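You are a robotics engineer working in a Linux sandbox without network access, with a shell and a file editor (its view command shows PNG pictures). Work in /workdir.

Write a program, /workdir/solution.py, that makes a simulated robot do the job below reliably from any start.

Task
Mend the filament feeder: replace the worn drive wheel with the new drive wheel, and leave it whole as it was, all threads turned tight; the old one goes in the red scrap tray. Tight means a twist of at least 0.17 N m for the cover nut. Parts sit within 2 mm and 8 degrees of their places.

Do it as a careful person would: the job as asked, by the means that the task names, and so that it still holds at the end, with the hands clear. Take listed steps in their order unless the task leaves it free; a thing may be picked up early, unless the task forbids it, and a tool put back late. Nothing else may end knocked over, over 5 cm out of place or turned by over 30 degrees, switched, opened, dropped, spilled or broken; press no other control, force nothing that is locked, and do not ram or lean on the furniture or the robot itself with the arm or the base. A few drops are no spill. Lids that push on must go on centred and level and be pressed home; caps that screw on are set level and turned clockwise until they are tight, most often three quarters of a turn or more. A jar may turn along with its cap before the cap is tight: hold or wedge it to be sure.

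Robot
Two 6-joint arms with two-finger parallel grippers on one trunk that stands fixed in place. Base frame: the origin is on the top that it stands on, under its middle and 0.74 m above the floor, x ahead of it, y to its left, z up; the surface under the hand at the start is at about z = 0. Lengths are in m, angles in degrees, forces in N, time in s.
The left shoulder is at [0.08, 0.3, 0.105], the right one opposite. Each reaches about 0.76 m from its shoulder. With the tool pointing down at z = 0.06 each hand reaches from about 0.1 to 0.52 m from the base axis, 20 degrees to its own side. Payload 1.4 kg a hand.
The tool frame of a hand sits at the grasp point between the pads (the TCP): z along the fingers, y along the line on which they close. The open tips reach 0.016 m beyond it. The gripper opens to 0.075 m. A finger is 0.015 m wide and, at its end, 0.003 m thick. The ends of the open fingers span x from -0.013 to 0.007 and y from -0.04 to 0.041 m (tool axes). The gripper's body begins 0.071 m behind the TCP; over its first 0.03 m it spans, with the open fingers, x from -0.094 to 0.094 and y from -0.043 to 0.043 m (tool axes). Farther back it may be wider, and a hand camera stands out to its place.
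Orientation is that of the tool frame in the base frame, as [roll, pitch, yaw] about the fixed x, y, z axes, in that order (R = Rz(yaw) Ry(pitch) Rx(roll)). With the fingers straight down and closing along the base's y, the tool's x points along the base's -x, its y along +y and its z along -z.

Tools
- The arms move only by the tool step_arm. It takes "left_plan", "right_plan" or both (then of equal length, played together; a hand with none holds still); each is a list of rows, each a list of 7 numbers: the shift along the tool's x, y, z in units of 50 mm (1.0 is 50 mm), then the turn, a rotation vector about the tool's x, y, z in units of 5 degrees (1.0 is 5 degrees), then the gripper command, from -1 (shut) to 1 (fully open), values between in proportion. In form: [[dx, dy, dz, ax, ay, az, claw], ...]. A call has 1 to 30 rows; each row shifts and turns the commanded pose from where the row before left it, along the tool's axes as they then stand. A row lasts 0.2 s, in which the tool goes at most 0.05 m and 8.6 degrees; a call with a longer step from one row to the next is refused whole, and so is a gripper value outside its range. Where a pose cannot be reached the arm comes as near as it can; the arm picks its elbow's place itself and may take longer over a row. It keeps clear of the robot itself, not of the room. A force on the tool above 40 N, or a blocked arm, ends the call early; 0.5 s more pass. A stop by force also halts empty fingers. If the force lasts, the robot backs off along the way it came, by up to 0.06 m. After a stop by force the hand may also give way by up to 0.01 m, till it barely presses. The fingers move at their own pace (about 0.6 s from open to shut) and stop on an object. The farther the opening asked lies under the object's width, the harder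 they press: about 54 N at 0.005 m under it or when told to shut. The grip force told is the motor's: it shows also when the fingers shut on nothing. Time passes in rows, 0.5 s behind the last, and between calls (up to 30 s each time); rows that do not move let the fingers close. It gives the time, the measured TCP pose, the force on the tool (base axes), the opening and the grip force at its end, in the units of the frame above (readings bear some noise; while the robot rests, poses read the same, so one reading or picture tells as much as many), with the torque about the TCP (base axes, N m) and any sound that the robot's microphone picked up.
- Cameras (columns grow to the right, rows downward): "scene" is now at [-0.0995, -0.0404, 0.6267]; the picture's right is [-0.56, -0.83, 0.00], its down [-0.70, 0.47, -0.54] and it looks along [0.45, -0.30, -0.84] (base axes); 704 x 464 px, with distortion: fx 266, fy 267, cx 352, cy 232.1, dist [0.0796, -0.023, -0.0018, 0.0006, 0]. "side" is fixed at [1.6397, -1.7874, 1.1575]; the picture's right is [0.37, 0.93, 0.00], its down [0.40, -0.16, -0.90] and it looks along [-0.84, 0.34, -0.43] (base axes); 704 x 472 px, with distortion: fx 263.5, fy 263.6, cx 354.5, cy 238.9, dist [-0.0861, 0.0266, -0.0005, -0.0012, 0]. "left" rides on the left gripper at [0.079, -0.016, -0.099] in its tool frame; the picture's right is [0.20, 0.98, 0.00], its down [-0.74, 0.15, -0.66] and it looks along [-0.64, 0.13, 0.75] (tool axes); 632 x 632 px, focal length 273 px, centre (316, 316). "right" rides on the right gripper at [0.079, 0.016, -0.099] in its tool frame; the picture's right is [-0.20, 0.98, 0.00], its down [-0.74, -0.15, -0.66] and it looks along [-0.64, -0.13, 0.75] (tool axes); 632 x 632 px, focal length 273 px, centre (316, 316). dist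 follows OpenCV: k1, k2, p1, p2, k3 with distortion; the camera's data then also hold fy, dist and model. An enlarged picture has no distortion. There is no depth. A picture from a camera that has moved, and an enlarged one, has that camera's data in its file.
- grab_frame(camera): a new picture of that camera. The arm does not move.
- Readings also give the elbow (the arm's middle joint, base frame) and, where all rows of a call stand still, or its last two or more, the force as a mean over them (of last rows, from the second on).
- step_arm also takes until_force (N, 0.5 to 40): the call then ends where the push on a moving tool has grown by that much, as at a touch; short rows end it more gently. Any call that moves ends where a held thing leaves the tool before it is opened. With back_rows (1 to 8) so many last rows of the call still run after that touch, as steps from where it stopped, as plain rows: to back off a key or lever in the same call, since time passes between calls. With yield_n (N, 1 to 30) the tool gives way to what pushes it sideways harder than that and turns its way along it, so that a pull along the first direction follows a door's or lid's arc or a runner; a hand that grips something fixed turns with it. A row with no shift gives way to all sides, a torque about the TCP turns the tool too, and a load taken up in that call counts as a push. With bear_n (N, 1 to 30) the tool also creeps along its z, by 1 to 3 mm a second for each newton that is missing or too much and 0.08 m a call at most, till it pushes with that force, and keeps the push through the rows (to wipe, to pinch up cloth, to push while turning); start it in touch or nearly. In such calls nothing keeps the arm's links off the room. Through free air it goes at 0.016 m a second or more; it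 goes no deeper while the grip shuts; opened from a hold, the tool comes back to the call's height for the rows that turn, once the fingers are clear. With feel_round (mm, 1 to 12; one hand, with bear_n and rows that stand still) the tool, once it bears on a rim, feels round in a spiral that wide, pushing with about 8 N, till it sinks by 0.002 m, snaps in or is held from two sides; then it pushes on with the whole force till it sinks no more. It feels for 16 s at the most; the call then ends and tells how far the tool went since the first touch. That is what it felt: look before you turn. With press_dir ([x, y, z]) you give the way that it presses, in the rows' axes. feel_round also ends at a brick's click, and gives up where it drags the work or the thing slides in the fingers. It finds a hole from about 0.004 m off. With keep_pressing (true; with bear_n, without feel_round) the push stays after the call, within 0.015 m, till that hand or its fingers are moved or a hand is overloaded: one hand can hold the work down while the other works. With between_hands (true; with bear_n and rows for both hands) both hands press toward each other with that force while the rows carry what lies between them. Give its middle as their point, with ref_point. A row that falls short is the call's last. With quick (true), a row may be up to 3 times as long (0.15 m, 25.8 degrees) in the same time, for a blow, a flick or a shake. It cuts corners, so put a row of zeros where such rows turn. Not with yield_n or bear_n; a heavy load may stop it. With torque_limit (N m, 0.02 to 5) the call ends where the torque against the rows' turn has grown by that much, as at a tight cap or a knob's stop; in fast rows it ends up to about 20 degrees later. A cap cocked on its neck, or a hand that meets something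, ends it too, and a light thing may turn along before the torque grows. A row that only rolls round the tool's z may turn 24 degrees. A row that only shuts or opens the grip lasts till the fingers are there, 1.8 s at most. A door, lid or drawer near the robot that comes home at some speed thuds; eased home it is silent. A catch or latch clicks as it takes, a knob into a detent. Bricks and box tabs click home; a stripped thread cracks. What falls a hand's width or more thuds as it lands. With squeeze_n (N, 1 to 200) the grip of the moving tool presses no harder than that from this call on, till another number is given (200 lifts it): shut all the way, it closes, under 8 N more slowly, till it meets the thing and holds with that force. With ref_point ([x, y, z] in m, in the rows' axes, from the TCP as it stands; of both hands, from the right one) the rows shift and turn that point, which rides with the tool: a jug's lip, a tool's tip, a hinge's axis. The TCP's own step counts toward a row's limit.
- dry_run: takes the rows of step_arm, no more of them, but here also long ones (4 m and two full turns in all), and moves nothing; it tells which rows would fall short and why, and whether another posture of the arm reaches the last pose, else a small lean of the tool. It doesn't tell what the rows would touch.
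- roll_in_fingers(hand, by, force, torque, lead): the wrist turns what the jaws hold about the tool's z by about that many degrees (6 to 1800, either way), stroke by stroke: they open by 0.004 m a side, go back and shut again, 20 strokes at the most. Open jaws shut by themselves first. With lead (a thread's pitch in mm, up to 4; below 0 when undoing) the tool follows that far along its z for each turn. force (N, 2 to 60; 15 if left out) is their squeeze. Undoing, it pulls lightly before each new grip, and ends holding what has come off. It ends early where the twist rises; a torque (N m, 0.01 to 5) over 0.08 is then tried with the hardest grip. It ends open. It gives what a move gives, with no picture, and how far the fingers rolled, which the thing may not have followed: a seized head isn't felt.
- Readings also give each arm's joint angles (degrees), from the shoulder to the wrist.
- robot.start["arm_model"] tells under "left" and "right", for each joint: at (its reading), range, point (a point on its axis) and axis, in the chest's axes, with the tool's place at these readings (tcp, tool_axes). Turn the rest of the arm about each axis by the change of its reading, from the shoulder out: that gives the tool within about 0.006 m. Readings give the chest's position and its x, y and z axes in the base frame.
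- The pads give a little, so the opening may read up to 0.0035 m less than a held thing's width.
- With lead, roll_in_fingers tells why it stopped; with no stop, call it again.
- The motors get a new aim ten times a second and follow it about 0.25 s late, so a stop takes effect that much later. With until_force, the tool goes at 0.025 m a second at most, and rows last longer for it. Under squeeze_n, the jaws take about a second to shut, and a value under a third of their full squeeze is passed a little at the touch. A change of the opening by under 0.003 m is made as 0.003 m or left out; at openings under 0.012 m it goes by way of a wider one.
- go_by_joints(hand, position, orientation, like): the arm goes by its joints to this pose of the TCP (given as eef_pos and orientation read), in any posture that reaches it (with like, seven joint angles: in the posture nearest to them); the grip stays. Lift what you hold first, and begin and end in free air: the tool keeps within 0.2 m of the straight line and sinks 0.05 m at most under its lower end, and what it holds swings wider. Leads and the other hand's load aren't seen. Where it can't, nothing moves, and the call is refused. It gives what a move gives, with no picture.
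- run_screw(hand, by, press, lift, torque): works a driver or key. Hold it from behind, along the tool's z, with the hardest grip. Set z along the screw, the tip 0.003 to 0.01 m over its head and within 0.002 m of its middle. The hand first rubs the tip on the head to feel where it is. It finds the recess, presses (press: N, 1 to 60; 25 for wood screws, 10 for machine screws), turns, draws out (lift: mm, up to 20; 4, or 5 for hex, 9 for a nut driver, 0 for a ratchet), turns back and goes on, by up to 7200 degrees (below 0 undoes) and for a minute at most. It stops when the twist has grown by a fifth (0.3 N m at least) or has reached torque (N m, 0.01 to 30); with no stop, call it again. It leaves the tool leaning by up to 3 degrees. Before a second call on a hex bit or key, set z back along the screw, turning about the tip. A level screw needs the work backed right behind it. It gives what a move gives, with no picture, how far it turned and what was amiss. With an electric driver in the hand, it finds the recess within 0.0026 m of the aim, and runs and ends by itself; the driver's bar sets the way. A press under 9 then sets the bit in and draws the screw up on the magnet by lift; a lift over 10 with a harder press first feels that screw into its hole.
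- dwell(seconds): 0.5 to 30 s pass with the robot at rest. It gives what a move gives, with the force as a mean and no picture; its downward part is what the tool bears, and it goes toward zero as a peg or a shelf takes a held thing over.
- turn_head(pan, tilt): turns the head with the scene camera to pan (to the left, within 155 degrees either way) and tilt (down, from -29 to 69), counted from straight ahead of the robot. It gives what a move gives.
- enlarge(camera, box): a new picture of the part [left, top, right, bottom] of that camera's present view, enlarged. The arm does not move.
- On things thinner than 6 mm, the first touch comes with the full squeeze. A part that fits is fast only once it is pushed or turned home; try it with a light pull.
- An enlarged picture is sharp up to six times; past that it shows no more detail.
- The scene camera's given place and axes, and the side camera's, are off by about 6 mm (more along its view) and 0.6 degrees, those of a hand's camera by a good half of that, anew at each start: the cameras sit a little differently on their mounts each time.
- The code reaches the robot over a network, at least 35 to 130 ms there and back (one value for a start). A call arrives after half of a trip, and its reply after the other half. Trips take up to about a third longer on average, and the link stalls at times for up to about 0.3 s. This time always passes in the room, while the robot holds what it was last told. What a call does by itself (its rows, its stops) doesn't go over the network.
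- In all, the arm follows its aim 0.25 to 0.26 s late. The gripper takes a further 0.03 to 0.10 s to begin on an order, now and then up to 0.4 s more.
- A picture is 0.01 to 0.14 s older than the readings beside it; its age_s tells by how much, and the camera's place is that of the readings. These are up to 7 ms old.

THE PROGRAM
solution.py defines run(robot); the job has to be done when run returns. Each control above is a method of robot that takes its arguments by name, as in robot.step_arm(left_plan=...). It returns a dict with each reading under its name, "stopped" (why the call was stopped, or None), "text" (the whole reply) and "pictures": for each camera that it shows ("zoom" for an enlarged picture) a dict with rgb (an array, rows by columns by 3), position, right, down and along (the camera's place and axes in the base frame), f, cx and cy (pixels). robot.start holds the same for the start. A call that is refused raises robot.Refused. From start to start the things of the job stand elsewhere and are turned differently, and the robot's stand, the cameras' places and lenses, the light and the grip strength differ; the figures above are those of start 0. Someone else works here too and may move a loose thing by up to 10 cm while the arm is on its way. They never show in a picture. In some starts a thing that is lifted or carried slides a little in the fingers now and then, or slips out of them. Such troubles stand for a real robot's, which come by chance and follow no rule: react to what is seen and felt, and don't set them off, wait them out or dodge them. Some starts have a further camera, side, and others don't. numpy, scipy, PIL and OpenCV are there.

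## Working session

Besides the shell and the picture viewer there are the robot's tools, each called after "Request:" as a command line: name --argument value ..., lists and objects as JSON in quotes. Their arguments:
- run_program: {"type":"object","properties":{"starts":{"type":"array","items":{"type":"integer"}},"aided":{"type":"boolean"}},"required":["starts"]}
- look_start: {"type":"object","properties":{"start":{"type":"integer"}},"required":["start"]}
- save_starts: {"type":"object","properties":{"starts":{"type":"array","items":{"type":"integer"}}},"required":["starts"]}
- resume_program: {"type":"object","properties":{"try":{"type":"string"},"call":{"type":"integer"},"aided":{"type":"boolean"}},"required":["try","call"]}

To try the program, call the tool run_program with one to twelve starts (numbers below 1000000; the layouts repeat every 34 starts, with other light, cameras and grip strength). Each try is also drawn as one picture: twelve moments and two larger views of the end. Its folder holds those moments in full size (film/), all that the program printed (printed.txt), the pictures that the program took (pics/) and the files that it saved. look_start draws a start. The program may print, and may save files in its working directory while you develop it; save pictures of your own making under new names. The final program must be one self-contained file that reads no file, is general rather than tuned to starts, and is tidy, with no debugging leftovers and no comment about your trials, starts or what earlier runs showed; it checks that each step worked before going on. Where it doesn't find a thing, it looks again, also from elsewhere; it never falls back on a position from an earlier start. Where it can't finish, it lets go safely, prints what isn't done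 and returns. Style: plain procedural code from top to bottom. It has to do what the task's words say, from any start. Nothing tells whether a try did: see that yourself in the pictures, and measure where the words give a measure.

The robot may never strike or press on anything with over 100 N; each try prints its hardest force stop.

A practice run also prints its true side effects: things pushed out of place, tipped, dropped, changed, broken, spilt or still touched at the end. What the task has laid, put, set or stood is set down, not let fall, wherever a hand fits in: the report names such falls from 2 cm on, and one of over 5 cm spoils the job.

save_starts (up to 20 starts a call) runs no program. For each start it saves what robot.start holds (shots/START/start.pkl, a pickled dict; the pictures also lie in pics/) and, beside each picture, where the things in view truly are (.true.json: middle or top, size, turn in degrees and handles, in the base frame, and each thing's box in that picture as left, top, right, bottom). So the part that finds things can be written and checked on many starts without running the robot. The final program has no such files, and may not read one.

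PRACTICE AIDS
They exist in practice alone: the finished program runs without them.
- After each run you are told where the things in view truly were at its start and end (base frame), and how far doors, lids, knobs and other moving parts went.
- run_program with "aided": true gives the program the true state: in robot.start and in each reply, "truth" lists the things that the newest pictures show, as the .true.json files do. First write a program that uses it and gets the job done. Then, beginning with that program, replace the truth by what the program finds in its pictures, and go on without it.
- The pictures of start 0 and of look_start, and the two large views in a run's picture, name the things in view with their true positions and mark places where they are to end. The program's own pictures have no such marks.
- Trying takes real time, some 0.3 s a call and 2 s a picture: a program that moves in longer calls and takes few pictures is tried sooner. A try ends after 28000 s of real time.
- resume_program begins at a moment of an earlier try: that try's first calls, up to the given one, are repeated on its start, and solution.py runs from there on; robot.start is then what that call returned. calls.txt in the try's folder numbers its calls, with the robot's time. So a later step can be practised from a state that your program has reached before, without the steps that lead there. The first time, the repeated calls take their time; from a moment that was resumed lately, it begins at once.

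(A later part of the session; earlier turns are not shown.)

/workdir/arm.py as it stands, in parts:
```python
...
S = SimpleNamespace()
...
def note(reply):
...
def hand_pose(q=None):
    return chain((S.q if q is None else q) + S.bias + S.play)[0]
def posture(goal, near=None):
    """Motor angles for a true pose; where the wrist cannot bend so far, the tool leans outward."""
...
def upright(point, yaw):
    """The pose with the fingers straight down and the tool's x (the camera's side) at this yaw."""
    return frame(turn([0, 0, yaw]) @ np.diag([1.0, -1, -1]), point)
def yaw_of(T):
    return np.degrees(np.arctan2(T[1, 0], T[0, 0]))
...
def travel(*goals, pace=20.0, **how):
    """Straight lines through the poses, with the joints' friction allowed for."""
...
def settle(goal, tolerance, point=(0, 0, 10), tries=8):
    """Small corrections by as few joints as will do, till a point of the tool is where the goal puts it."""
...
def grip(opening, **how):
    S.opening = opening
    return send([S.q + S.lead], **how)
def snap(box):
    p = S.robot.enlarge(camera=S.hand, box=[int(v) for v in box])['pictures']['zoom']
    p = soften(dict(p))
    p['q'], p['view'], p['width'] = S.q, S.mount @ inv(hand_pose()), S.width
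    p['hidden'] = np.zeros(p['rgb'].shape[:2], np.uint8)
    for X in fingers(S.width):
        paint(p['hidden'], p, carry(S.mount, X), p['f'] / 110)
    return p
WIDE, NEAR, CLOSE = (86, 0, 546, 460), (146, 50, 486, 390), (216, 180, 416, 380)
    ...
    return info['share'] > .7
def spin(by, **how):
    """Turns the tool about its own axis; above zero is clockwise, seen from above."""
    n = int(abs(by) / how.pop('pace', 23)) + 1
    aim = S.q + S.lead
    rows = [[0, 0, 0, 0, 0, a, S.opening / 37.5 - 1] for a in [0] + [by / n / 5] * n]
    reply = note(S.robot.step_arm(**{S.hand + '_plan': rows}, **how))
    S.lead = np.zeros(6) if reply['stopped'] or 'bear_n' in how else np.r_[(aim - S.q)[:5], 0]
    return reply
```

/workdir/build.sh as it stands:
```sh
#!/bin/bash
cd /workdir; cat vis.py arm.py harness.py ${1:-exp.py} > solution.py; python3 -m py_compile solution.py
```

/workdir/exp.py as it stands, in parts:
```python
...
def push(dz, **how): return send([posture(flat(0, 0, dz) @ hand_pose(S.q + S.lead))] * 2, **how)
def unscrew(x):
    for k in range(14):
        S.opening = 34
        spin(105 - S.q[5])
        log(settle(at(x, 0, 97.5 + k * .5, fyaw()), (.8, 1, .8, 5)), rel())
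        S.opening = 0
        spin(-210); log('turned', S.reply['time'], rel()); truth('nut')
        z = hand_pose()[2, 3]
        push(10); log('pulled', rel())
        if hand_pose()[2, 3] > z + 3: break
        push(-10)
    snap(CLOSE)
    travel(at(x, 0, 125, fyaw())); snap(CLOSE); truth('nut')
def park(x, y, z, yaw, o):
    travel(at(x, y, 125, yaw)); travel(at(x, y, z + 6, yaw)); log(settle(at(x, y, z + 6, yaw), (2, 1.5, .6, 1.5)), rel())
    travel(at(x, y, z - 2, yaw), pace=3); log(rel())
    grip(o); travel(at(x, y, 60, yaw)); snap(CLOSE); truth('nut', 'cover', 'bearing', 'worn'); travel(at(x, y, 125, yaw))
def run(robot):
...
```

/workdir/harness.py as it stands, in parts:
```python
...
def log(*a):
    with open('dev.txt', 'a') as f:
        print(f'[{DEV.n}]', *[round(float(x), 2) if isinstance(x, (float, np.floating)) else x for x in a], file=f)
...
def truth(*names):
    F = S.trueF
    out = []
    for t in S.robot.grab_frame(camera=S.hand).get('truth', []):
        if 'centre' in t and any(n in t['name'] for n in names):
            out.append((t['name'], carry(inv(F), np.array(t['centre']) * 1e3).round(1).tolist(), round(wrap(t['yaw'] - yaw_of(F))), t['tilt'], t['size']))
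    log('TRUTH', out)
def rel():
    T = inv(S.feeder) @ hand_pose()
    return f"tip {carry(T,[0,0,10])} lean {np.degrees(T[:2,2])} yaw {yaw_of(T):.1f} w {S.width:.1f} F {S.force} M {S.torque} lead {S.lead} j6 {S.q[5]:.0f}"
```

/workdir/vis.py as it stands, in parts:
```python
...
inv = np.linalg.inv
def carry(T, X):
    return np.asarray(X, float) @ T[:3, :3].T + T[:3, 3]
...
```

```bash
cd /workdir && ls runs/012_start8 && cat runs/012_start8/dev.txt; cat runs/012_start8/printed.txt | tail -20; cat > lg.py <<'EOF'
import pickle, sys, numpy as np
np.set_printoptions(suppress=True, linewidth=220, precision=2)
def load(run):
    import glob
    d = glob.glob(f'/workdir/runs/{int(run):03d}_*')[0] if str(run).isdigit() else run
    out=[]
    with open(d+'/log.pks','rb') as f:
        while True:
            try: e=pickle.load(f); e['dir']=d; out.append(e)
            except EOFError: break
    return out
if __name__=='__main__':
    L=load(sys.argv[1]); a=int(sys.argv[2]) if len(sys.argv)>2 else 0; b=int(sys.argv[3]) if len(sys.argv)>3 else 10**9
    for e in L:
        if a<=e['n']<=b:
            kw=dict(e['kw']); h='left' if 'left_plan' in kw or kw.get('hand')=='left' or kw.get('camera')=='left' else 'right'
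            pl=kw.pop(h+'_plan',None)
            s=''
            if pl is not None:
                pl=np.array(pl); s=f"rows {len(pl)} d {pl[:,:3].sum(0)*50} r {pl[:,3:6].sum(0)*5} g {(pl[-1,6]+1)*37.5:.0f}"
            if h+'_eef_pos' in e:
                print(e['n'],e['name'],kw,s,'| t',e['time'],'p',np.array(e[h+'_eef_pos'])*1e3,'q',np.array(e[h+'_joint angles'])[[0,1,3,4,5,6]],'w',round(e[h+'_grip_width']*1e3,1),'F',e[h+'_contact_force'],'M',e[h+'_wrist_torque'],e.get('stopped') or '')
            else: print(e['n'],e['name'],kw)
EOF
python3 lg.py 12; python3 -c "
from lg import *
L=load(12); print(L[0]['text'])"
```

```text
calls.txt
dev.txt
film
film.png
log.pks
pics
printed.txt
solution.py
[52] REFUSED step_arm row 1 steps farther than a row can; nothing moved
    unscrew(-46); park(-30, -100, 18.5, -180, 34)
    ~~~~~~~^^^^^
  File "solution.py", line 426, in unscrew
    log(settle(at(x, 0, 97.5 + k * .5, fyaw()), (.8, 1, .8, 5)), rel())
        ~~~~~~^^^^^^^^^^^^^^^^^^^^^^^^^^^^^^^^^^^^^^^^^^^^^^^^^
  File "solution.py", line 299, in settle
    send([S.q + step + lead] * 2)
    ~~~~^^^^^^^^^^^^^^^^^^^^^^^^^
  File "solution.py", line 255, in send
    reply = note(S.robot.step_arm(**{S.hand + '_plan': rows[k:k + 30]}, **how))
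                 ~~~~~~~~~~~~~~~~^^^^^^^^^^^^^^^^^^^^^^^^^^^^^^^^^^^^^^^^^^^^^
  File "solution.py", line 390, in f
    try: r = getattr(s.r, name)(**kw)
             ~~~~~~~~~~~~~~~~~~^^^^^^
           ~~~~~~~~~~~~^^
Refused: row 1 steps farther than a row can; nothing moved
51 step_arm {} rows 6 d [0. 0. 0.] r [ 0.    0.   93.28] g 34 | t 61.5 p [ 290.4 -100.3   97.2] q [ 32.    5.8 105.   68.8  88.8  93.4] w 33.1 F [0.6, -0.1, 1.7] M [0.01, -0.01, 0.0] 
time: 61.5
left_eef_pos: [0.3965, 0.2938, 0.1138]
left_orientation: [-179.2, -0.8, -179.9]
left_contact_force: [0.3, 0.2, -0.4]
left_wrist_torque: [-0.02, 0.01, 0.0]
left_grip_width: 0.075
left_gripper_force: 0.1
left_joint angles: [0.6, 25.1, 0.0, 76.6, 79.1, 89.2, 0.7]
left_elbow: [0.1921, 0.2988, 0.3439]
right_eef_pos: [0.2904, -0.1003, 0.0972]
right_orientation: [179.7, -1.2, 118.6]
right_contact_force: [0.6, -0.1, 1.7]
right_wrist_torque: [0.01, -0.01, 0.0]
right_grip_width: 0.0331
right_gripper_force: 0.2
right_joint angles: [32.0, 5.8, 0.0, 105.0, 68.8, 88.8, 93.4]
right_elbow: [0.1001, -0.2751, 0.3681]
right joints allow a turn about the tool's z of: [10.0, -230.0]
chest position: [0.0, 0.0, 0.1048]
chest axes: [[1.0, 0.0, 0.0], [0.0, 1.0, 0.0], [0.0, 0.0, 1.0]]
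head pan, tilt: [-7.5, 57.0]
stops so far: 3, the hardest at 42 N
```

```bash
cd /workdir && cat > t8.py <<'EOF'
exec(open('vis.py').read()+'\n'+open('arm.py').read()+'\n'+open('harness.py').read())
from lg import load
n,d=pickle.load(open('/workdir/runs/011_start8/state_nut.pkl','rb')); vars(S).update(d)
print(S.q,S.lead,S.range,S.axes, S.bias)
L=load(12); 
aim=S.q+S.lead
note(L[0]); S.lead=np.r_[(aim-S.q)[:5],0]
print(S.q,S.lead); print(rel())
def at(x, y, z, yaw):
    return S.feeder @ upright((x, y, z), yaw)
def fyaw(): return yaw_of(inv(S.feeder) @ hand_pose())
class R:
    def step_arm(s,**k): print(k); raise SystemExit
S.robot=R()
print(posture(at(-46,0,97.5,fyaw())))
settle(at(-46, 0, 97.5, fyaw()), (.8, 1, .8, 5))
EOF
python3 t8.py; python3 lg.py 11 40 50
```

```text
[38.83 16.54 91.92 71.45 87.16 11.84] [-0.   -0.07  0.03 -0.    0.   -0.45] [[-148.  173.]
 [ -88.  118.]
 [   2.  175.]
 [ -88.   88.]
 [   2.  178.]
 [-118.  118.]] [[ 0.    0.    1.  ]
 [-0.01  1.    0.  ]
 [-0.01  1.    0.  ]
 [-0.01  1.    0.  ]
 [-1.   -0.01  0.02]
 [-0.02  0.01 -1.  ]] [ 0.73  0.45 -0.7   0.31  2.98 -1.32]
[ 32.     5.8  105.    68.83  88.82  93.41] [  6.83  10.66 -13.05   2.62  -1.66   0.  ]
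tip [-40.18   1.59  85.57] lean [1.57 1.04] yaw -158.0 w 33.1 F [ 0.6 -0.1  1.7] M [ 0.01 -0.01  0.  ] lead [  6.83  10.66 -13.05   2.62  -1.66   0.  ] j6 93
[ 32.04   6.27 104.33  69.33  86.96  93.46]
{'right_plan': [[-0.661306, -0.809624, -0.147165, -0.306627, 0.390766, 1.638607, -0.04], [0.0, 0.0, 0.0, -0.0, -0.0, 0.0, -0.04]]}
40 enlarge {'camera': 'right', 'box': [146, 50, 486, 390]}
41 enlarge {'camera': 'right', 'box': [150, 180, 350, 380]}
42 step_arm {} rows 2 d [3.09 2.06 5.3 ] r [-0.73 -1.07 -0.66] g 36 | t 51.5 p [285.5 -95.7 104.4] q [38.9 17.7 89.1 74.5 87.2 12.1] w 35.9 F [1.8, 1.4, 0.5] M [-0.02, 0.06, -0.01] 
43 step_arm {} rows 2 d [-0.29 -0.32 -8.93] r [-0.55 -1.45  0.99] g 36 | t 52.8 p [286.1 -96.3 110.4] q [38.7 16.6 89.1 74.5 87.  12.1] w 35.9 F [1.1, -0.1, -0.4] M [0.0, 0.0, -0.02] 
44 step_arm {} rows 2 d [-0.04 -0.03 -1.46] r [ 0.67 -0.43  0.25] g 36 | t 53.8 p [286.  -96.1 111.7] q [38.7 16.3 89.1 74.4 87.1 12.2] w 35.9 F [1.6, 1.2, -0.2] M [0.04, -0.02, 0.0] 
45 step_arm {} rows 5 d [ 0.46 -1.2  28.81] r [ 0.18  2.79 -0.39] g 36 | t 55.4 p [285.2 -96.3  95.2] q [38.8 17.1 91.9 71.6 87.1 12.3] w 35.9 F [0.2, -0.1, 2.4] M [-0.04, 0.02, 0.03] 
46 step_arm {} rows 2 d [ -2.75   0.33 -11.58] r [-0.04 -2.66 -0.86] g 36 | t 56.5 p [284.6 -95.7  96. ] q [39.  16.9 91.9 71.6 87.2 12.2] w 35.9 F [0.9, 1.3, 1.3] M [0.02, 0.0, -0.01] 
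47 step_arm {} rows 2 d [-1.37 -1.24 -2.02] r [-0.08 -0.56  0.98] g 36 | t 57.5 p [285.7 -96.7  96. ] q [38.7 16.9 91.9 71.6 87.1 12.2] w 35.9 F [1.0, 0.8, 0.5] M [-0.01, 0.0, 0.03] 
48 step_arm {} rows 2 d [ 3.87  1.21 -2.05] r [0.13 0.51 0.57] g 36 | t 58.5 p [285.5 -95.4  97.8] q [38.8 16.5 91.9 71.5 87.2 12.8] w 35.9 F [0.9, 0.8, -0.1] M [0.03, 0.01, 0.02] 
49 step_arm {} rows 2 d [ 0.06 -1.11  6.95] r [ 0.28  1.27 -1.77] g 36 | t 59.5 p [285.9 -96.   97.5] q [38.8 16.6 91.9 71.4 87.1 11.8] w 35.9 F [-0.1, 0.7, 0.4] M [-0.01, 0.0, 0.0] 
50 enlarge {'camera': 'right', 'box': [146, 50, 486, 390]}
```

```bash
cd /workdir && cat > t8.py <<'EOF'
exec(open('vis.py').read()+'\n'+open('arm.py').read()+'\n'+open('harness.py').read())
n,d=pickle.load(open('/workdir/runs/011_start8/state_nut.pkl','rb')); vars(S).update(d)
print(carry(inv(S.tool0),S.points)); print(S.axes@S.tool0[:3,:3]); print(S.points); print(S.tool0)
print(inv(S.mount))
EOF
python3 t8.py; ls runs; cat runs/011_start8/dev.txt
```

```text
[[ 336.25   -6.74   64.86]
 [ 317.22   -6.1    23.51]
 [ 207.13   -2.43 -216.42]
 [ -43.97    0.71 -240.3 ]
 [ -83.42    0.4  -166.31]
 [ -43.93   -0.04 -131.08]]
[[ 0.02  0.01 -1.  ]
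 [ 0.01  1.    0.01]
 [ 0.01  1.    0.01]
 [ 0.01  1.    0.01]
 [ 1.   -0.01  0.  ]
 [ 0.    0.    1.  ]]
[[  60.  -300.    63.9]
 [  80.  -299.8  104.8]
 [ 195.7 -298.7  342.1]
 [ 447.3 -296.4  360.1]
 [ 485.  -296.1  285.2]
 [ 444.7 -296.1  250.9]]
[[  -1.      0.     -0.02  397.7 ]
 [   0.      1.      0.01 -294.7 ]
 [   0.02    0.01   -1.    120.9 ]
 [   0.      0.      0.      1.  ]]
[[  -0.21   -0.74   -0.64   80.38]
 [   0.98   -0.16   -0.14   19.95]
 [   0.     -0.66    0.75 -102.27]
 [   0.      0.      0.      1.  ]]
003_start3
003_start8
004_start10
005_start0
006_start14
006_start8
007_start8
008_start27
009_start26
009_start27
009_start60
009_start8
010_start14
011_start8
012_start8
[2] 0.98
[4] feeder 0.95 203 [-4.84 -3.83 -0.6  -1.11  2.91 -2.06] play [ 0.03  0.   -0.01  0.01  0.04  0.03]
[4] [ 0.79  0.04 -0.2   0.22  2.97 -0.37 -1.53 -2.53  3.35  0.1   0.06 -0.07  2.53 -0.88 -0.02 -0.91] tip [  2.2    3.04 127.2 ] lean [2.57 1.41] yaw -67.8 w 75.0 F [0.6 0.3 0.6] M [0.02 0.02 0.  ] lead [ 0.34 -0.89  0.12 -0.07  0.5   0.59] j6 4
[6] feeder 0.95 405 [ 0.64  0.03  0.41 -0.11  0.03  0.05] play [ 0.04  0.01  0.03 -0.03  0.    0.06]
[6] [ 0.79 -0.05 -0.07  0.08  2.98 -0.6  -1.34 -2.68  3.45  0.06 -0.03 -0.1   3.03 -0.68 -0.01 -0.68] tip [ -1.02  -1.34 127.91] lean [-0.22  0.07] yaw -0.3 w 75.0 F [1.2 0.6 0.6] M [ 0.    0.01 -0.03] lead [ 0.26 -0.87  0.53 -0.3  -0.5  -0.88] j6 -56
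[8] feeder 0.99 435 [-0.12  1.78 -0.6   0.25  0.22 -0.34] play [ 0.09 -0.02 -0.03  0.12  0.02 -0.14]
[8] [ 0.76  0.05 -0.21  0.27  2.97 -1.18 -1.46 -3.02  3.23 -0.06  0.07 -0.18  3.53 -0.24 -0.04 -0.32] tip [  1.61  -2.11 129.03] lean [ 0.1  -0.04] yaw -149.3 w 75.0 F [1.2 1.4 0.3] M [ 0.03 -0.01  0.03] lead [-0.12 -0.81  0.5  -0.47 -0.08  0.98] j6 76
[10] feeder 0.99 345 [-1.43 -1.1  -0.14 -0.11  0.    0.31] play [-0.16 -0.03 -0.03  0.03  0.05 -0.09]
[10] tip [  2.36   2.18 109.97] lean [-0.01  0.11] yaw -110.6 w 46.0 F [-1.2 -1.7 -0.8] M [-0.04  0.01  0.01] lead [ 0.62  0.81 -0.87 -0.64  0.   -0.59] j6 40
[11] True tip [ -0.68   0.07 108.89] lean [ 0.2 -0.2] yaw -109.6 w 46.0 F [0.3 0.5 0.5] M [0.01 0.01 0.01] lead [ 0.38  0.76  0.78 -0.1  -0.1   0.11] j6 40
[12] tip [ 0.41  0.28 89.97] lean [ 0.05 -0.03] yaw -110.0 w 46.0 F [1.3 0.5 1.1] M [-0.03  0.01  0.  ] lead [-0.13 -0.04  0.97 -0.91 -0.15  0.16] j6 40
[12] True tip [ 0.41  0.28 89.97] lean [ 0.05 -0.03] yaw -110.0 w 46.0 F [1.3 0.5 1.1] M [-0.03  0.01  0.  ] lead [-0.13 -0.04  0.97 -0.91 -0.15  0.16] j6 40
[13] feeder 1.0 354 [ 1.28  0.61 -0.14  0.02 -0.03 -0.34] play [ 0.11 -0.03 -0.06  0.06  0.   -0.17]
[13] tip [-0.85 -0.33 90.1 ] lean [ 0.   -0.04] yaw -109.7 w 46.0 F [1.3 0.5 1.1] M [-0.03  0.01  0.  ] lead [-0.13 -0.04  0.97 -0.91 -0.15  0.16] j6 40
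[13] CHECKPOINT knob
[14] tip [ 0.08 -0.36 90.42] lean [0.13 0.01] yaw -109.7 w 31.0 F [1.6 0.6 3. ] M [0.03 0.01 0.04] lead [-0.05  0.05  0.95 -0.98 -0.29  0.24] j6 40
[16] tip [-0.04 -0.64 90.54] lean [ 0.23 -0.03] yaw -109.6 w 31.0 F [ 1.4 -1.5  2.3] M [ 0.01 -0.05  0.04] lead [-0.15 -0.09 -0.    0.05 -0.37  0.25] j6 40
[17] tip [-0.15 -1.44 90.74] lean [ 0.28 -0.15] yaw -109.6 w 31.0 F [ 0.3 -0.2 -1. ] M [ 0.02 -0.03  0.07] lead [-0.22 -0.15 -1.04  1.01 -0.38  0.18] j6 40
[18] tip [ 0.65 -1.6  91.03] lean [ 0.25 -0.25] yaw -109.7 w 31.0 F [-1.7 -0.7 -5.5] M [ 0.04 -0.04  0.04] lead [-0.04 -0.19 -2.08  2.01 -0.31  0.26] j6 40
[19] tip [ 0.65 -1.73 91.24] lean [ 0.31 -0.38] yaw -109.7 w 31.0 F [ -2.8  -0.6 -10.3] M [ 0.05 -0.04  0.01] lead [-0.06 -0.35 -3.01  2.95 -0.33  0.25] j6 40
[20] TEXT step_arm ['heard: pop']
[20] tip [ -0.8    0.15 104.93] lean [ 0.21 -0.34] yaw -109.6 w 31.0 F [ 0.8 -0.4 -1.1] M [-0.01 -0.03  0.04] lead [-0.17 -0.61 -0.71  0.99 -0.25  0.24] j6 40
[21] tip [  0.48  -2.82 108.64] lean [ 0.47 -1.08] yaw -109.6 w 31.0 F [-1.  -0.1 -1.3] M [ 0.02 -0.01  0.01] lead [-0.12 -0.64 -1.09  0.61 -0.25  0.3 ] j6 40
[22] TRUTH [('feed knob', [0.7, -2.1, 107.0], 0, 1, [0.032, 0.032, 0.016])]
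[23] feeder 0.99 332 [ 0.12 -0.66  0.63 -0.04  0.02  0.1 ] play [ 0.09  0.04 -0.02 -0.1   0.02 -0.09]
[27] STOPPED step_arm stopped in row 2 (right hand): the force on the tool passed its limit at 42 N (the readings are from after the stop); the commanded pose is now the measured one
[27] TEXT step_arm ['stops so far: 1, the hardest at 42 N', 'stopped in row 2 (right hand): the force on the tool passed its limit at 42 N (the readings are from after the stop); the commanded pose is now the measured one']
[28] TEXT step_arm ['stops so far: 1, the hardest at 42 N']
[29] TEXT step_arm ['stops so far: 1, the hardest at 42 N']
[30] STOPPED step_arm stopped in row 2 (right hand): the force on the tool passed its limit at 41 N (the readings are from after the stop); the commanded pose is now the measured one
[30] TEXT step_arm ['stops so far: 2, the hardest at 42 N', 'stopped in row 2 (right hand): the force on the tool passed its limit at 41 N (the readings are from after the stop); the commanded pose is now the measured one']
[31] TEXT step_arm ['stops so far: 2, the hardest at 42 N']
[32] TEXT step_arm ['stops so far: 2, the hardest at 42 N']
[33] STOPPED step_arm stopped in row 2 (right hand): the force on the tool passed its limit at 41 N (the readings are from after the stop); the commanded pose is now the measured one
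[33] TEXT step_arm ['stops so far: 3, the hardest at 42 N', 'stopped in row 2 (right hand): the force on the tool passed its limit at 41 N (the readings are from after the stop); the commanded pose is now the measured one']
[33] False tip [-69.41 -98.32  29.36] lean [-0.28  0.57] yaw -109.8 w 31.0 F [-1.3 -1.1  2. ] M [-0.01 -0.21 -0.01] lead [ 0.   -0.55 -0.11  0.16  0.    0.  ] j6 62
[34] TEXT step_arm ['stops so far: 3, the hardest at 42 N']
[34] tip [-68.54 -98.61  25.37] lean [0.21 0.16] yaw -109.8 w 31.0 F [-11.6  -4.2  25.4] M [ 0.22 -3.01 -0.36] lead [-0.69  3.54  2.81 -5.36 -0.26 -0.39] j6 62
[35] TEXT step_arm ['stops so far: 3, the hardest at 42 N']
[36] TEXT step_arm ['stops so far: 3, the hardest at 42 N']
[38] TRUTH [('feed knob', [-67.0, -96.7, 8.0], 1, 0, [0.032, 0.032, 0.016])]
[39] TEXT step_arm ['stops so far: 3, the hardest at 42 N']
[40] feeder 1.0 295 [ 0.38 -0.08  0.02 -0.27 -0.01 -0.  ] play [ 0.12 -0.02  0.02 -0.18  0.09 -0.02]
[42] TEXT step_arm ['stops so far: 3, the hardest at 42 N']
[43] TEXT step_arm ['stops so far: 3, the hardest at 42 N']
[44] TEXT step_arm ['stops so far: 3, the hardest at 42 N']
[44] True tip [-46.06   0.12 101.5 ] lean [-0.04  0.38] yaw -70.0 w 35.9 F [ 1.6  1.2 -0.2] M [ 0.04 -0.02  0.  ] lead [-0.07 -1.44 -0.01  0.03 -0.06  0.54] j6 12
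[45] TEXT step_arm ['stops so far: 3, the hardest at 42 N']
[45] tip [-45.93  -0.77  84.97] lean [ 0.4  -0.31] yaw -70.1 w 35.9 F [ 0.2 -0.1  2.4] M [-0.04  0.02  0.03] lead [-0.18  0.6   0.5  -0.58 -0.51 -0.21] j6 12
[46] TEXT step_arm ['stops so far: 3, the hardest at 42 N']
[47] TEXT step_arm ['stops so far: 3, the hardest at 42 N']
[48] TEXT step_arm ['stops so far: 3, the hardest at 42 N']
[49] TEXT step_arm ['stops so far: 3, the hardest at 42 N']
[49] True tip [-46.19   0.09  87.31] lean [0.09 0.3 ] yaw -69.6 w 35.9 F [-0.1  0.7  0.4] M [-0.01  0.    0.  ] lead [-0.   -0.07  0.03 -0.    0.   -0.45] j6 12
[50] feeder 1.0 294 [-0.95  0.56 -0.06  0.1   0.03  0.01] play [ 0.01 -0.01  0.07 -0.05  0.06 -0.11]
[50] tip [-45.32  -0.32  87.15] lean [0.16 0.12] yaw -69.6 w 35.9 F [-0.1  0.7  0.4] M [-0.01  0.    0.  ] lead [-0.   -0.07  0.03 -0.    0.   -0.45] j6 12
[50] CHECKPOINT nut
[51] TEXT roll_in_fingers ['stops so far: 3, the hardest at 42 N', 'fingers rolled: -471.0', 'strokes: 5']
[51] 123.9 tip [-44.25  -0.93  87.73] lean [ 1.96 -2.74] yaw 38.1 w 75.0 F [-0.3 -0.3 -1.3] M [0.02 0.01 0.  ] lead [0. 0. 0. 0. 0. 0.] j6 -86
[52] TRUTH [('cover nut', [-45.5, 0.1, 86.0], 98, 0, [0.024, 0.024, 0.012]), ('cover nut', [46.5, -0.3, 85.0], 0, 0, [0.024, 0.024, 0.012])]
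[53] CHECKPOINT nut2
```

View /workdir/runs/012_start8/film.png

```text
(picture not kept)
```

```bash
cd /workdir && python3 - <<'EOF'
s=open('arm.py').read()
i=s.index('def spin(')
s=s[:i]+'''def spin(point, by, rise=0.0, **how):
    """Turns the upright tool about a point; above zero is clockwise, seen from above."""
    n, yaw = int(abs(by) / 40) + 1, yaw_of(hand_pose())
    return travel(*[upright(np.add(point, (0, 0, rise * w)), yaw - by * w) for w in np.arange(1, n + 1) / n], **how)
def room_to_turn(point, way, limit=110):
    """How far the upright tool can turn about a point, clockwise (way 1) or back (way -1)."""
    q, yaw = S.q, yaw_of(hand_pose())
    for by in range(0, 300, 5):
        q = posture(upright(point, yaw - way * (by + 5)), q)
        if q[5] * way * np.sign(S.axes[5] @ S.tool0[:3, 2]) > limit:
            break
    return by
'''
open('arm.py','w').write(s)
s=open('exp.py').read()
i=s.index('def unscrew'); j=s.index('def park')
s=s[:i]+'''def unscrew(x):
    z = 97.5
    for k in range(24):
        P = carry(S.feeder, (x, 0, z))
        grip(38)
        spin(P, room_to_turn(P, 1)); log('back', rel())
        log(settle(at(x, 0, z, fyaw()), (.8, 1, .8, 5)), rel())
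        grip(0); log('shut', rel())
        by = room_to_turn(P, -1)
        spin(P, -by, by / 360); log('turned', by, S.reply['time'], rel()); truth('nut'); z += by / 360
        h = hand_pose()[2, 3]
        push(10); log('pulled', rel())
        if hand_pose()[2, 3] > h + 3: break
        push(-10)
    snap(CLOSE)
    travel(at(x, 0, 125, fyaw())); snap(CLOSE); truth('nut')
'''+s[j:]
open('exp.py','w').write(s)
EOF
./build.sh
```

```text
(no output)
```

Request:
resume_program --try "011_start8" --call 50 --aided true

```text
start 8: the program crashed; ended at 655 s after 276 calls; force stops 0; side effects: none; picture: runs/013_start8/film.png
truly, at the start (base frame, m): new drive wheel middle [0.178, -0.183, 0.009], turned 110.0 degrees; feeder cover middle [0.296, -0.142, 0.074], turned -81.0 degrees; cover nut middle [0.289, -0.097, 0.085], turned -81.0 degrees; cover nut middle [0.303, -0.188, 0.085], turned -81.0 degrees; feed knob middle [0.296, -0.142, 0.089], turned -81.0 degrees; worn drive wheel middle [0.296, -0.142, 0.051], turned -81.0 degrees; red scrap tray top [0.364, -0.352, 0.003], turned -87.0 degrees; red scrap tray middle [0.364, -0.352, 0.015], turned -87.0 degrees; masking tape middle [0.588, 0.429, 0.013], turned -81.0 degrees; leaflet middle [0.592, -0.117, 0.133], turned -79.0 degrees; notepad middle [0.713, -0.554, 0.004], turned 7.0 degrees
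truly, at the end (base frame, m): new drive wheel middle [0.178, -0.183, 0.009], turned 110.0 degrees; ball bearing middle [0.296, -0.142, 0.065], turned -81.0 degrees; feeder cover middle [0.296, -0.142, 0.074], turned -81.0 degrees; cover nut middle [0.271, -0.101, 0.085], turned 174.0 degrees; cover nut middle [0.303, -0.188, 0.085], turned -81.0 degrees; feed knob middle [0.19, -0.091, 0.008], turned -80.0 degrees; red scrap tray top [0.364, -0.352, 0.003], turned -87.0 degrees; masking tape middle [0.588, 0.429, 0.013], turned -81.0 degrees; red scrap tray middle [0.364, -0.352, 0.015], turned -87.0 degrees; leaflet middle [0.592, -0.117, 0.133], turned -79.0 degrees
Traceback (most recent call last):
  File "solution.py", line 448, in run
    unscrew(-46); park(-30, -100, 18.5, -180, 34)
                  ~~~~^^^^^^^^^^^^^^^^^^^^^^^^^^^
  File "solution.py", line 443, in park
    travel(at(x, y, 125, yaw)); travel(at(x, y, z + 6, yaw)); log(settle(at(x, y, z + 6, yaw), (2, 1.5, .6, 1.5)), rel())
                                ~~~~~~^^^^^^^^^^^^^^^^^^^^^^
  File "solution.py", line 276, in travel
    reply = send([S.q + lag(path[1] - S.q) * .8] + aims + aims[-1:], **how)
  File "solution.py", line 255, in send
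    reply = note(S.robot.step_arm(**{S.hand + '_plan': rows[k:k + 30]}, **how))
                 ~~~~~~~~~~~~~~~~^^^^^^^^^^^^^^^^^^^^^^^^^^^^^^^^^^^^^^^^^^^^^
  File "solution.py", line 394, in f
    try: r = getattr(s.r, name)(**kw)
             ~~~~~~~~~~~~~~~~~~^^^^^^
Refused: row 1 steps farther than a row can; nothing moved
```

```bash
cd /workdir && cut -c1-210 runs/013_start8/dev.txt | head -70; tail -12 runs/013_start8/dev.txt | cut -c1-210
```

```text
[52] back tip [-46.1   -0.17  86.53] lean [0.13 0.14] yaw -169.0 w 39.0 F [0.5 0.9 0.7] M [-0.01  0.02  0.07] lead [ 0.22 -1.1   0.5  -0.38 -0.18  0.8 ] j6 105
[52] True tip [-46.1   -0.17  86.53] lean [0.13 0.14] yaw -169.0 w 39.0 F [0.5 0.9 0.7] M [-0.01  0.02  0.07] lead [ 0.22 -1.1   0.5  -0.38 -0.18  0.8 ] j6 105
[53] shut tip [-45.81   0.51  86.33] lean [0.11 0.25] yaw -169.4 w 22.6 F [1.3 0.6 1.1] M [ 0.06 -0.06  0.  ] lead [ 0.3  -1.04  0.4  -0.22 -0.21  0.47] j6 105
[55] turned 230 75.7 tip [-46.13   0.64  87.87] lean [-0.39  0.08] yaw 59.8 w 22.6 F [ 0.4  0.7 -0.1] M [ 0.25 -0.22 -0.04] lead [-0.18 -1.07  0.63 -0.25  0.25 -1.18] j6 -109
[56] TRUTH [('cover nut', [-45.5, 0.1, 85.0], -132, 0, [0.024, 0.024, 0.012]), ('cover nut', [46.5, -0.3, 85.0], 0, 0, [0.024, 0.024, 0.012])]
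[57] pulled tip [-45.31  -0.23  88.05] lean [-0.16 -0.19] yaw 60.4 w 22.6 F [-0.4  0.2 -2.7] M [ 0.16 -0.14 -0.02] lead [-0.13 -1.24 -1.41  1.6   0.25 -0.52] j6 -109
[61] back tip [-45.71  -0.36  86.72] lean [0.16 0.03] yaw -168.9 w 37.6 F [1.1 1.2 0.9] M [-0.01 -0.02  0.  ] lead [ 0.3  -1.16  0.47 -0.39 -0.15  1.01] j6 105
[66] True tip [-45.29  -0.13  87.19] lean [-0.05  0.08] yaw -168.7 w 37.6 F [-0.1  0.9  0.7] M [ 0.03 -0.03 -0.04] lead [ 0.1   0.81 -0.1   0.06 -0.09 -0.41] j6 104
[67] shut tip [-45.42   0.41  87.19] lean [-0.07  0.17] yaw -168.6 w 22.4 F [-0.5 -1.2  0.2] M [-0.01 -0.01 -0.05] lead [ 0.11  0.76 -0.04  0.15 -0.11 -0.31] j6 104
[69] turned 225 103.3 tip [-45.88   1.05  89.35] lean [-0.4   0.45] yaw 55.7 w 22.4 F [1.4 0.  1. ] M [ 0.15 -0.01 -0.03] lead [-0.22 -0.79  0.47 -0.12  0.02 -1.13] j6 -104
[70] TRUTH [('cover nut', [-45.5, 0.1, 86.0], 93, 0, [0.024, 0.024, 0.012]), ('cover nut', [46.5, -0.3, 85.0], 0, 0, [0.024, 0.024, 0.012])]
[71] pulled tip [-45.15   0.2   89.65] lean [-0.06  0.2 ] yaw 56.3 w 22.4 F [ 0.2  0.3 -2.5] M [-0.03 -0.01 -0.04] lead [-0.25 -1.03 -1.48  1.65 -0.08 -0.54] j6 -105
[75] back tip [-44.65   0.25  88.7 ] lean [-0.05  0.44] yaw -173.6 w 38.6 F [ 1.7  0.8 -0.3] M [0.   0.03 0.05] lead [ 0.54 -0.65  0.21 -0.18 -0.14  0.82] j6 109
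[78] True tip [-45.38   0.3   88.56] lean [-0.23  0.23] yaw -173.8 w 38.6 F [-0.7  0.2 -0.1] M [ 0.   -0.01  0.  ] lead [ 0.08 -0.04  0.02 -0.02 -0.81 -0.49] j6 109
[79] shut tip [-45.37   0.4   88.57] lean [-0.23  0.24] yaw -173.9 w 22.4 F [ 0.8 -0.9 -0.6] M [-0.02  0.06  0.  ] lead [ 0.08 -0.03  0.02 -0.01 -0.81 -0.58] j6 110
[81] turned 235 129.8 tip [-46.3    0.38  90.48] lean [-0.5   0.26] yaw 60.1 w 22.4 F [0.2 0.6 0.9] M [ 0.22 -0.17 -0.05] lead [-0.27 -0.85  0.68 -0.18  0.22 -1.49] j6 -109
[82] TRUTH [('cover nut', [-45.5, 0.1, 87.0], -31, 0, [0.024, 0.024, 0.012]), ('cover nut', [46.5, -0.3, 85.0], 0, 0, [0.024, 0.024, 0.012])]
[83] pulled tip [-45.56  -0.4   90.65] lean [-0.32 -0.11] yaw 60.9 w 22.4 F [-1.1  0.1 -4.2] M [ 0.14 -0.13 -0.05] lead [-0.15 -1.05 -1.31  1.61  0.32 -0.55] j6 -110
[87] back tip [-45.31   1.21  89.68] lean [-0.03  0.24] yaw -173.6 w 38.4 F [1.7 1.5 1. ] M [-0.01  0.02  0.02] lead [ 0.55 -1.11  0.77 -0.41 -0.07  1.06] j6 109
[91] True tip [-45.85   0.35  89.56] lean [-0.12  0.12] yaw -173.3 w 38.4 F [-0.4 -0.2 -0.1] M [-0.03  0.01 -0.01] lead [ 0.28 -0.    0.07 -0.02 -0.1  -0.4 ] j6 109
[92] shut tip [-45.87   0.13  89.56] lean [-0.11  0.02] yaw -173.2 w 22.4 F [ 0.9 -0.4  0.7] M [ 0.03  0.01 -0.01] lead [ 0.29 -0.07  0.15 -0.12 -0.07 -0.3 ] j6 109
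[94] turned 230 157.3 tip [-46.52   0.3   91.31] lean [-0.59  0.32] yaw 56.3 w 22.4 F [-0.3  0.3  1.3] M [ 0.02  0.03 -0.03] lead [-0.27 -0.7   0.56 -0.29  0.24 -1.  ] j6 -105
[95] TRUTH [('cover nut', [-45.5, 0.1, 87.0], -162, 0, [0.024, 0.024, 0.012]), ('cover nut', [46.5, -0.3, 85.0], 0, 0, [0.024, 0.024, 0.012])]
[96] pulled tip [-45.88  -0.45  91.3 ] lean [-0.37  0.03] yaw 57.0 w 22.4 F [ 1.   1.  -2.4] M [-0.02  0.06 -0.01] lead [-0.22 -0.89 -1.5   1.6   0.27 -0.23] j6 -105
[100] back tip [-45.81   1.44  91.15] lean [-0.25  0.56] yaw -172.4 w 38.4 F [1.6 0.3 0.4] M [0.04 0.03 0.01] lead [ 0.52 -0.82  0.62 -0.23 -0.    1.01] j6 108
[102] True tip [-45.63   0.04  89.73] lean [-0.09  0.19] yaw -170.8 w 38.4 F [-0.2 -1.  -1.1] M [ 0.03 -0.01  0.01] lead [ 0.28 -0.92  0.01 -0.04 -0.1  -0.04] j6 106
[103] shut tip [-45.71   0.36  89.82] lean [-0.2   0.27] yaw -170.8 w 22.6 F [0.6 0.2 0.8] M [ 0.    0.   -0.01] lead [ 0.34 -0.87 -0.04  0.09 -0.03  0.01] j6 106
[105] turned 230 181.8 tip [-46.5    0.42  91.37] lean [-0.66  0.18] yaw 58.4 w 22.6 F [0.8 1.3 0.3] M [ 0.28 -0.08 -0.02] lead [-0.17 -0.83  0.6  -0.25  0.39 -1.19] j6 -107
[106] TRUTH [('cover nut', [-45.5, 0.1, 88.0], 68, 0, [0.024, 0.024, 0.012]), ('cover nut', [46.5, -0.3, 85.0], 0, 0, [0.024, 0.024, 0.012])]
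[107] pulled tip [-45.66  -0.34  91.67] lean [-0.38 -0.03] yaw 59.3 w 22.6 F [-0.7  0.9 -2. ] M [ 0.04  0.01 -0.04] lead [-0.15 -0.93 -1.5   1.61  0.31 -0.25] j6 -108
[111] back tip [-45.37   0.6   92.15] lean [-0.16  0.67] yaw -170.5 w 37.6 F [2.1 0.8 0.1] M [-0.03  0.    0.06] lead [ 0.44 -0.52  0.39 -0.25 -0.13  0.73] j6 106
[113] True tip [-45.46   0.57  90.73] lean [-0.13  0.46] yaw -170.3 w 37.6 F [-1.2 -0.5  0.7] M [-0.02 -0.02 -0.03] lead [ 0.36  1.   -0.02  0.08 -0.1   0.07] j6 106
[114] shut tip [-45.48   0.35  90.73] lean [-0.11  0.36] yaw -170.3 w 22.6 F [-1.  -0.9  0.7] M [ 0.    0.01 -0.05] lead [ 0.36  0.95  0.03 -0.02 -0.07  0.07] j6 106
[116] turned 230 206.4 tip [-46.58   0.04  92.89] lean [-0.76  0.34] yaw 59.0 w 22.6 F [0.1 0.9 1.5] M [ 0.13 -0.05 -0.03] lead [-0.25 -0.57  0.5  -0.21  0.36 -1.17] j6 -108
[117] TRUTH [('cover nut', [-45.5, 0.1, 89.0], -62, 0, [0.024, 0.024, 0.012]), ('cover nut', [46.5, -0.3, 85.0], 0, 0, [0.024, 0.024, 0.012])]
[118] pulled tip [-46.03  -0.56  93.39] lean [-0.57  0.2 ] yaw 59.5 w 22.6 F [-0.1  0.6 -3. ] M [ 0.02  0.   -0.05] lead [-0.25 -0.68 -1.54  1.73  0.31 -0.66] j6 -108
[122] back tip [-45.63   0.25  92.73] lean [-0.27  0.72] yaw -169.9 w 37.6 F [1.8 1.7 1.7] M [ 0.01  0.01 -0.01] lead [ 0.42 -0.42  0.26 -0.12 -0.05  0.91] j6 106
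[124] True tip [-45.59   0.58  91.93] lean [-0.23  0.48] yaw -170.9 w 37.6 F [0.5 0.4 0.3] M [-0.01 -0.04  0.03] lead [ 0.38 -0.    0.05  0.63 -0.05  0.75] j6 107
[125] shut tip [-45.53   0.14  91.84] lean [-0.11  0.31] yaw -171.2 w 22.6 F [-0.2 -0.1  0.1] M [ 0.05 -0.08  0.02] lead [ 0.32 -0.06  0.1   0.43 -0.09  0.4 ] j6 107
[127] turned 230 230.8 tip [-46.3    0.46  93.73] lean [-0.59  0.51] yaw 58.0 w 22.6 F [-0.1  0.7  1.3] M [ 0.18 -0.11 -0.02] lead [-0.3  -0.59  0.53 -0.22  0.13 -1.32] j6 -106
[128] TRUTH [('cover nut', [-45.5, 0.1, 89.0], 169, 0, [0.024, 0.024, 0.012]), ('cover nut', [46.5, -0.3, 85.0], 0, 0, [0.024, 0.024, 0.012])]
[129] pulled tip [-45.87  -0.25  93.91] lean [-0.47  0.29] yaw 58.4 w 22.6 F [-1.  -0.5 -2.2] M [ 0.09 -0.09 -0.05] lead [-0.28 -0.74 -1.53  1.74  0.17 -0.89] j6 -107
[133] back tip [-47.41   2.19  93.83] lean [-0.25  0.59] yaw -171.0 w 37.6 F [1.3 0.8 1.1] M [ 0.01 -0.04  0.01] lead [ 0.28 -1.05  1.04 -0.4  -0.02  0.68] j6 107
[135] True tip [-45.83   0.53  92.61] lean [-0.07  0.06] yaw -170.2 w 37.6 F [-0.7  0.1  1.3] M [ 0.03 -0.02 -0.05] lead [-0.03  1.06 -0.04  0.07 -0.62 -0.62] j6 106
[136] shut tip [-45.7    0.71  92.51] lean [-0.06  0.05] yaw -170.1 w 22.6 F [ 0.6 -0.9  1.9] M [-0.08  0.01 -0.05] lead [ 0.02  1.01 -0.01  0.08 -0.62 -0.48] j6 106
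[138] turned 230 255.3 tip [-45.95   0.9   94.73] lean [-0.76  0.68] yaw 59.1 w 22.6 F [1.  0.4 0.8] M [ 0.08  0.11 -0.03] lead [-0.18 -0.37  0.36  0.01  0.14 -1.12] j6 -108
[139] TRUTH [('cover nut', [-45.5, 0.1, 90.0], 38, 0, [0.024, 0.024, 0.012]), ('cover nut', [46.5, -0.3, 85.0], 0, 0, [0.024, 0.024, 0.012])]
[140] pulled tip [-45.28   0.37  94.73] lean [-0.58  0.55] yaw 59.7 w 22.6 F [ 0.5 -0.8 -3.6] M [ 0.07  0.03 -0.04] lead [-0.15 -0.48 -1.8   2.06  0.09 -0.58] j6 -108
[144] back tip [-45.44   0.56  93.13] lean [-0.12  0.44] yaw -170.0 w 37.6 F [1.7 0.1 1.1] M [-0.03  0.02  0.03] lead [ 0.46 -0.77  0.45 -0.28 -0.07  0.88] j6 106
[144] True tip [-45.44   0.56  93.13] lean [-0.12  0.44] yaw -170.0 w 37.6 F [1.7 0.1 1.1] M [-0.03  0.02  0.03] lead [ 0.46 -0.77  0.45 -0.28 -0.07  0.88] j6 106
[145] shut tip [-45.26   0.41  93.13] lean [-0.11  0.36] yaw -170.3 w 22.6 F [1.2 1.5 0.4] M [-0.02 -0.01  0.03] lead [ 0.49 -0.75  0.43 -0.36 -0.05  0.61] j6 106
[147] turned 230 277.7 tip [-46.45   0.27  94.72] lean [-0.74  0.58] yaw 58.7 w 22.6 F [0.7 0.1 0.4] M [ 0.25 -0.11 -0.04] lead [-0.32 -0.48  0.35  0.04  0.2  -1.54] j6 -107
[148] TRUTH [('cover nut', [-45.5, 0.1, 90.0], -92, 0, [0.024, 0.024, 0.012]), ('cover nut', [46.5, -0.3, 85.0], 0, 0, [0.024, 0.024, 0.012])]
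[149] pulled tip [-45.63  -0.72  95.21] lean [-0.44  0.24] yaw 59.5 w 22.6 F [ 0.9 -1.  -4.1] M [ 0.16 -0.16 -0.05] lead [-0.29 -0.65 -1.61  1.71  0.18 -0.69] j6 -108
[153] back tip [-46.35   0.66  94.11] lean [-0.2   0.32] yaw -169.7 w 37.4 F [ 2.7  1.  -0.3] M [-0.02 -0.01  0.01] lead [ 0.39 -0.97  0.73 -0.44  0.05  1.  ] j6 105
[153] True tip [-46.35   0.66  94.11] lean [-0.2   0.32] yaw -169.7 w 37.4 F [ 2.7  1.  -0.3] M [-0.02 -0.01  0.01] lead [ 0.39 -0.97  0.73 -0.44  0.05  1.  ] j6 105
[154] shut tip [-46.21   0.37  94.22] lean [-0.23  0.44] yaw -170.2 w 22.6 F [2.5 1.6 0.7] M [0.01 0.1  0.03] lead [ 0.35 -0.7   0.46 -0.31  0.02  0.46] j6 106
[156] turned 230 300.1 tip [-46.23   1.05  95.74] lean [-0.7   0.76] yaw 59.4 w 22.6 F [0.2 0.8 1.7] M [ 0.03 -0.02  0.02] lead [-0.24 -0.36  0.28  0.11  0.05 -0.76] j6 -108
[157] TRUTH [('cover nut', [-46.5, 0.3, 91.0], 138, 1, [0.024, 0.024, 0.012]), ('cover nut', [46.5, -0.3, 85.0], 0, 0, [0.024, 0.024, 0.012])]
[158] pulled tip [-45.51   0.09  97.33] lean [-0.4   0.43] yaw 60.0 w 22.6 F [ 0.3  0.1 -0.8] M [ 0.05 -0.03  0.  ] lead [-0.24 -0.55 -1.41  1.55  0.03 -0.24] j6 -109
[162] back tip [-45.68  -0.18  94.23] lean [-0.25  0.6 ] yaw -169.5 w 37.6 F [ 1.8 -0.1  1.2] M [-0.01 -0.01  0.02] lead [ 0.4  -0.49  0.09 -0.   -0.02  1.  ] j6 105
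[162] True tip [-45.68  -0.18  94.23] lean [-0.25  0.6 ] yaw -169.5 w 37.6 F [ 1.8 -0.1  1.2] M [-0.01 -0.01  0.02] lead [ 0.4  -0.49  0.09 -0.   -0.02  1.  ] j6 105
[163] shut tip [-45.95   0.91  94.23] lean [-0.28  0.82] yaw -169.9 w 22.4 F [0.5 0.2 0.3] M [-0.01 -0.01  0.  ] lead [ 0.38 -0.46  0.06  0.22 -0.08  0.57] j6 106
[165] turned 230 322.7 tip [-46.4    0.56  95.24] lean [-0.61  0.69] yaw 59.8 w 22.4 F [0.9 1.3 1.2] M [0.04 0.02 0.01] lead [-0.34 -0.42  0.08  0.27  0.02 -0.83] j6 -108
[166] TRUTH [('cover nut', [-46.5, 0.3, 91.0], 7, 1, [0.024, 0.024, 0.012]), ('cover nut', [46.5, -0.3, 85.0], 0, 0, [0.024, 0.024, 0.012])]
[167] pulled tip [-45.39  -0.54  96.93] lean [-0.31  0.37] yaw 60.3 w 22.4 F [ 0.6  0.3 -1.7] M [ 0.07  0.02 -0.04] lead [-0.32 -0.54 -1.65  1.69 -0.   -0.29] j6 -109
[171] back tip [-45.08   0.24  94.54] lean [-0.15  0.61] yaw -169.5 w 37.4 F [1.9 0.2 0.3] M [-0.06  0.03  0.  ] lead [ 0.47 -0.53  0.08  0.02 -0.12  0.96] j6 105
[174] True tip [-45.63   0.16  94.25] lean [-0.12  0.33] yaw -171.5 w 37.4 F [1.7 0.8 1.1] M [-0.01 -0.03 -0.02] lead [-0.05  0.03 -0.06  0.9  -0.68 -0.54] j6 107
[175] shut tip [-45.59  -0.19  94.24] lean [-0.2   0.21] yaw -171.5 w 22.4 F [1.8 0.7 0.3] M [ 0.02 -0.01 -0.06] lead [ 0.01  0.04 -0.08  0.85 -0.56 -0.48] j6 107
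[177] turned 230 348.4 tip [-46.17   1.27  96.16] lean [-0.48  0.67] yaw 58.0 w 22.4 F [ 0.9  1.7 -0.3] M [ 0.01 -0.01  0.  ] lead [-0.28 -0.63  0.36  0.05 -0.06 -1.  ] j6 -106
[307] TRUTH [('cover nut', [-46.5, 0.3, 91.0], -104, 1, [0.024, 0.024, 0.012]), ('cover nut', [46.5, -0.3, 85.0], 0, 0, [0.024, 0.024, 0.012])]
[308] pulled tip [-45.18  -0.2  103.62] lean [-0.12  0.06] yaw 58.7 w 22.6 F [ 0.5  0.6 -1.5] M [ 0.03 -0.01 -0.01] lead [-0.21 -0.86 -1.5   1.46  0.06 -0.17] j6 -107
[312] back tip [-44.23  -1.27  99.35] lean [ 0.05 -0.1 ] yaw -170.9 w 37.6 F [1.2 0.6 0.7] M [-0.03  0.02  0.03] lead [ 0.58 -0.91 -0.15 -0.1  -0.    1.2 ] j6 106
[314] True tip [-45.47   0.15 102.5 ] lean [-0.15  0.52] yaw -173.2 w 37.6 F [ 0.3  0.5 -0.5] M [-0.01  0.01 -0.02] lead [ 0.11 -1.17 -0.01  0.01  0.03 -0.37] j6 109
[315] STOPPED step_arm stopped in row 1 (right hand): the held thing left the tool; the commanded pose is now the measured one
[315] shut tip [-47.72   1.69 108.19] lean [-1.01  2.04] yaw -173.1 w 0.0 F [-0.1  0.5  1. ] M [0.02 0.02 0.01] lead [0. 0. 0. 0. 0. 0.] j6 109
[317] turned 230 649.2 tip [-46.59   0.62 103.78] lean [-0.36 -0.09] yaw 56.6 w 0.0 F [1.  1.4 0.2] M [-0.01  0.01  0.01] lead [-0.17 -1.17  1.04 -0.76  0.34 -0.67] j6 -105
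[318] TRUTH [('cover nut', [-44.4, -18.3, 85.0], -105, 0, [0.024, 0.024, 0.012]), ('cover nut', [46.5, -0.3, 85.0], 0, 0, [0.024, 0.024, 0.012])]
[319] pulled tip [-43.7   -1.1  105.67] lean [ 0.04 -0.62] yaw 56.9 w 0.0 F [-0.6  0.  -1.8] M [ 0.02 -0.01 -0.04] lead [ 0.08 -1.11 -0.83  0.39  0.37 -0.08] j6 -106
[324] TRUTH [('cover nut', [-44.4, -18.3, 85.0], -105, 0, [0.024, 0.024, 0.012]), ('cover nut', [46.5, -0.3, 85.0], 0, 0, [0.024, 0.024, 0.012])]
[325] TEXT step_arm ['right hand out of reach, approached as far as the arm can: row 4 (row 4: joint 6 at its end (1 is at the shoulder); short by 0.004 m and 5.0 degrees)']
[326] REFUSED step_arm row 1 steps farther than a row can; nothing moved
```

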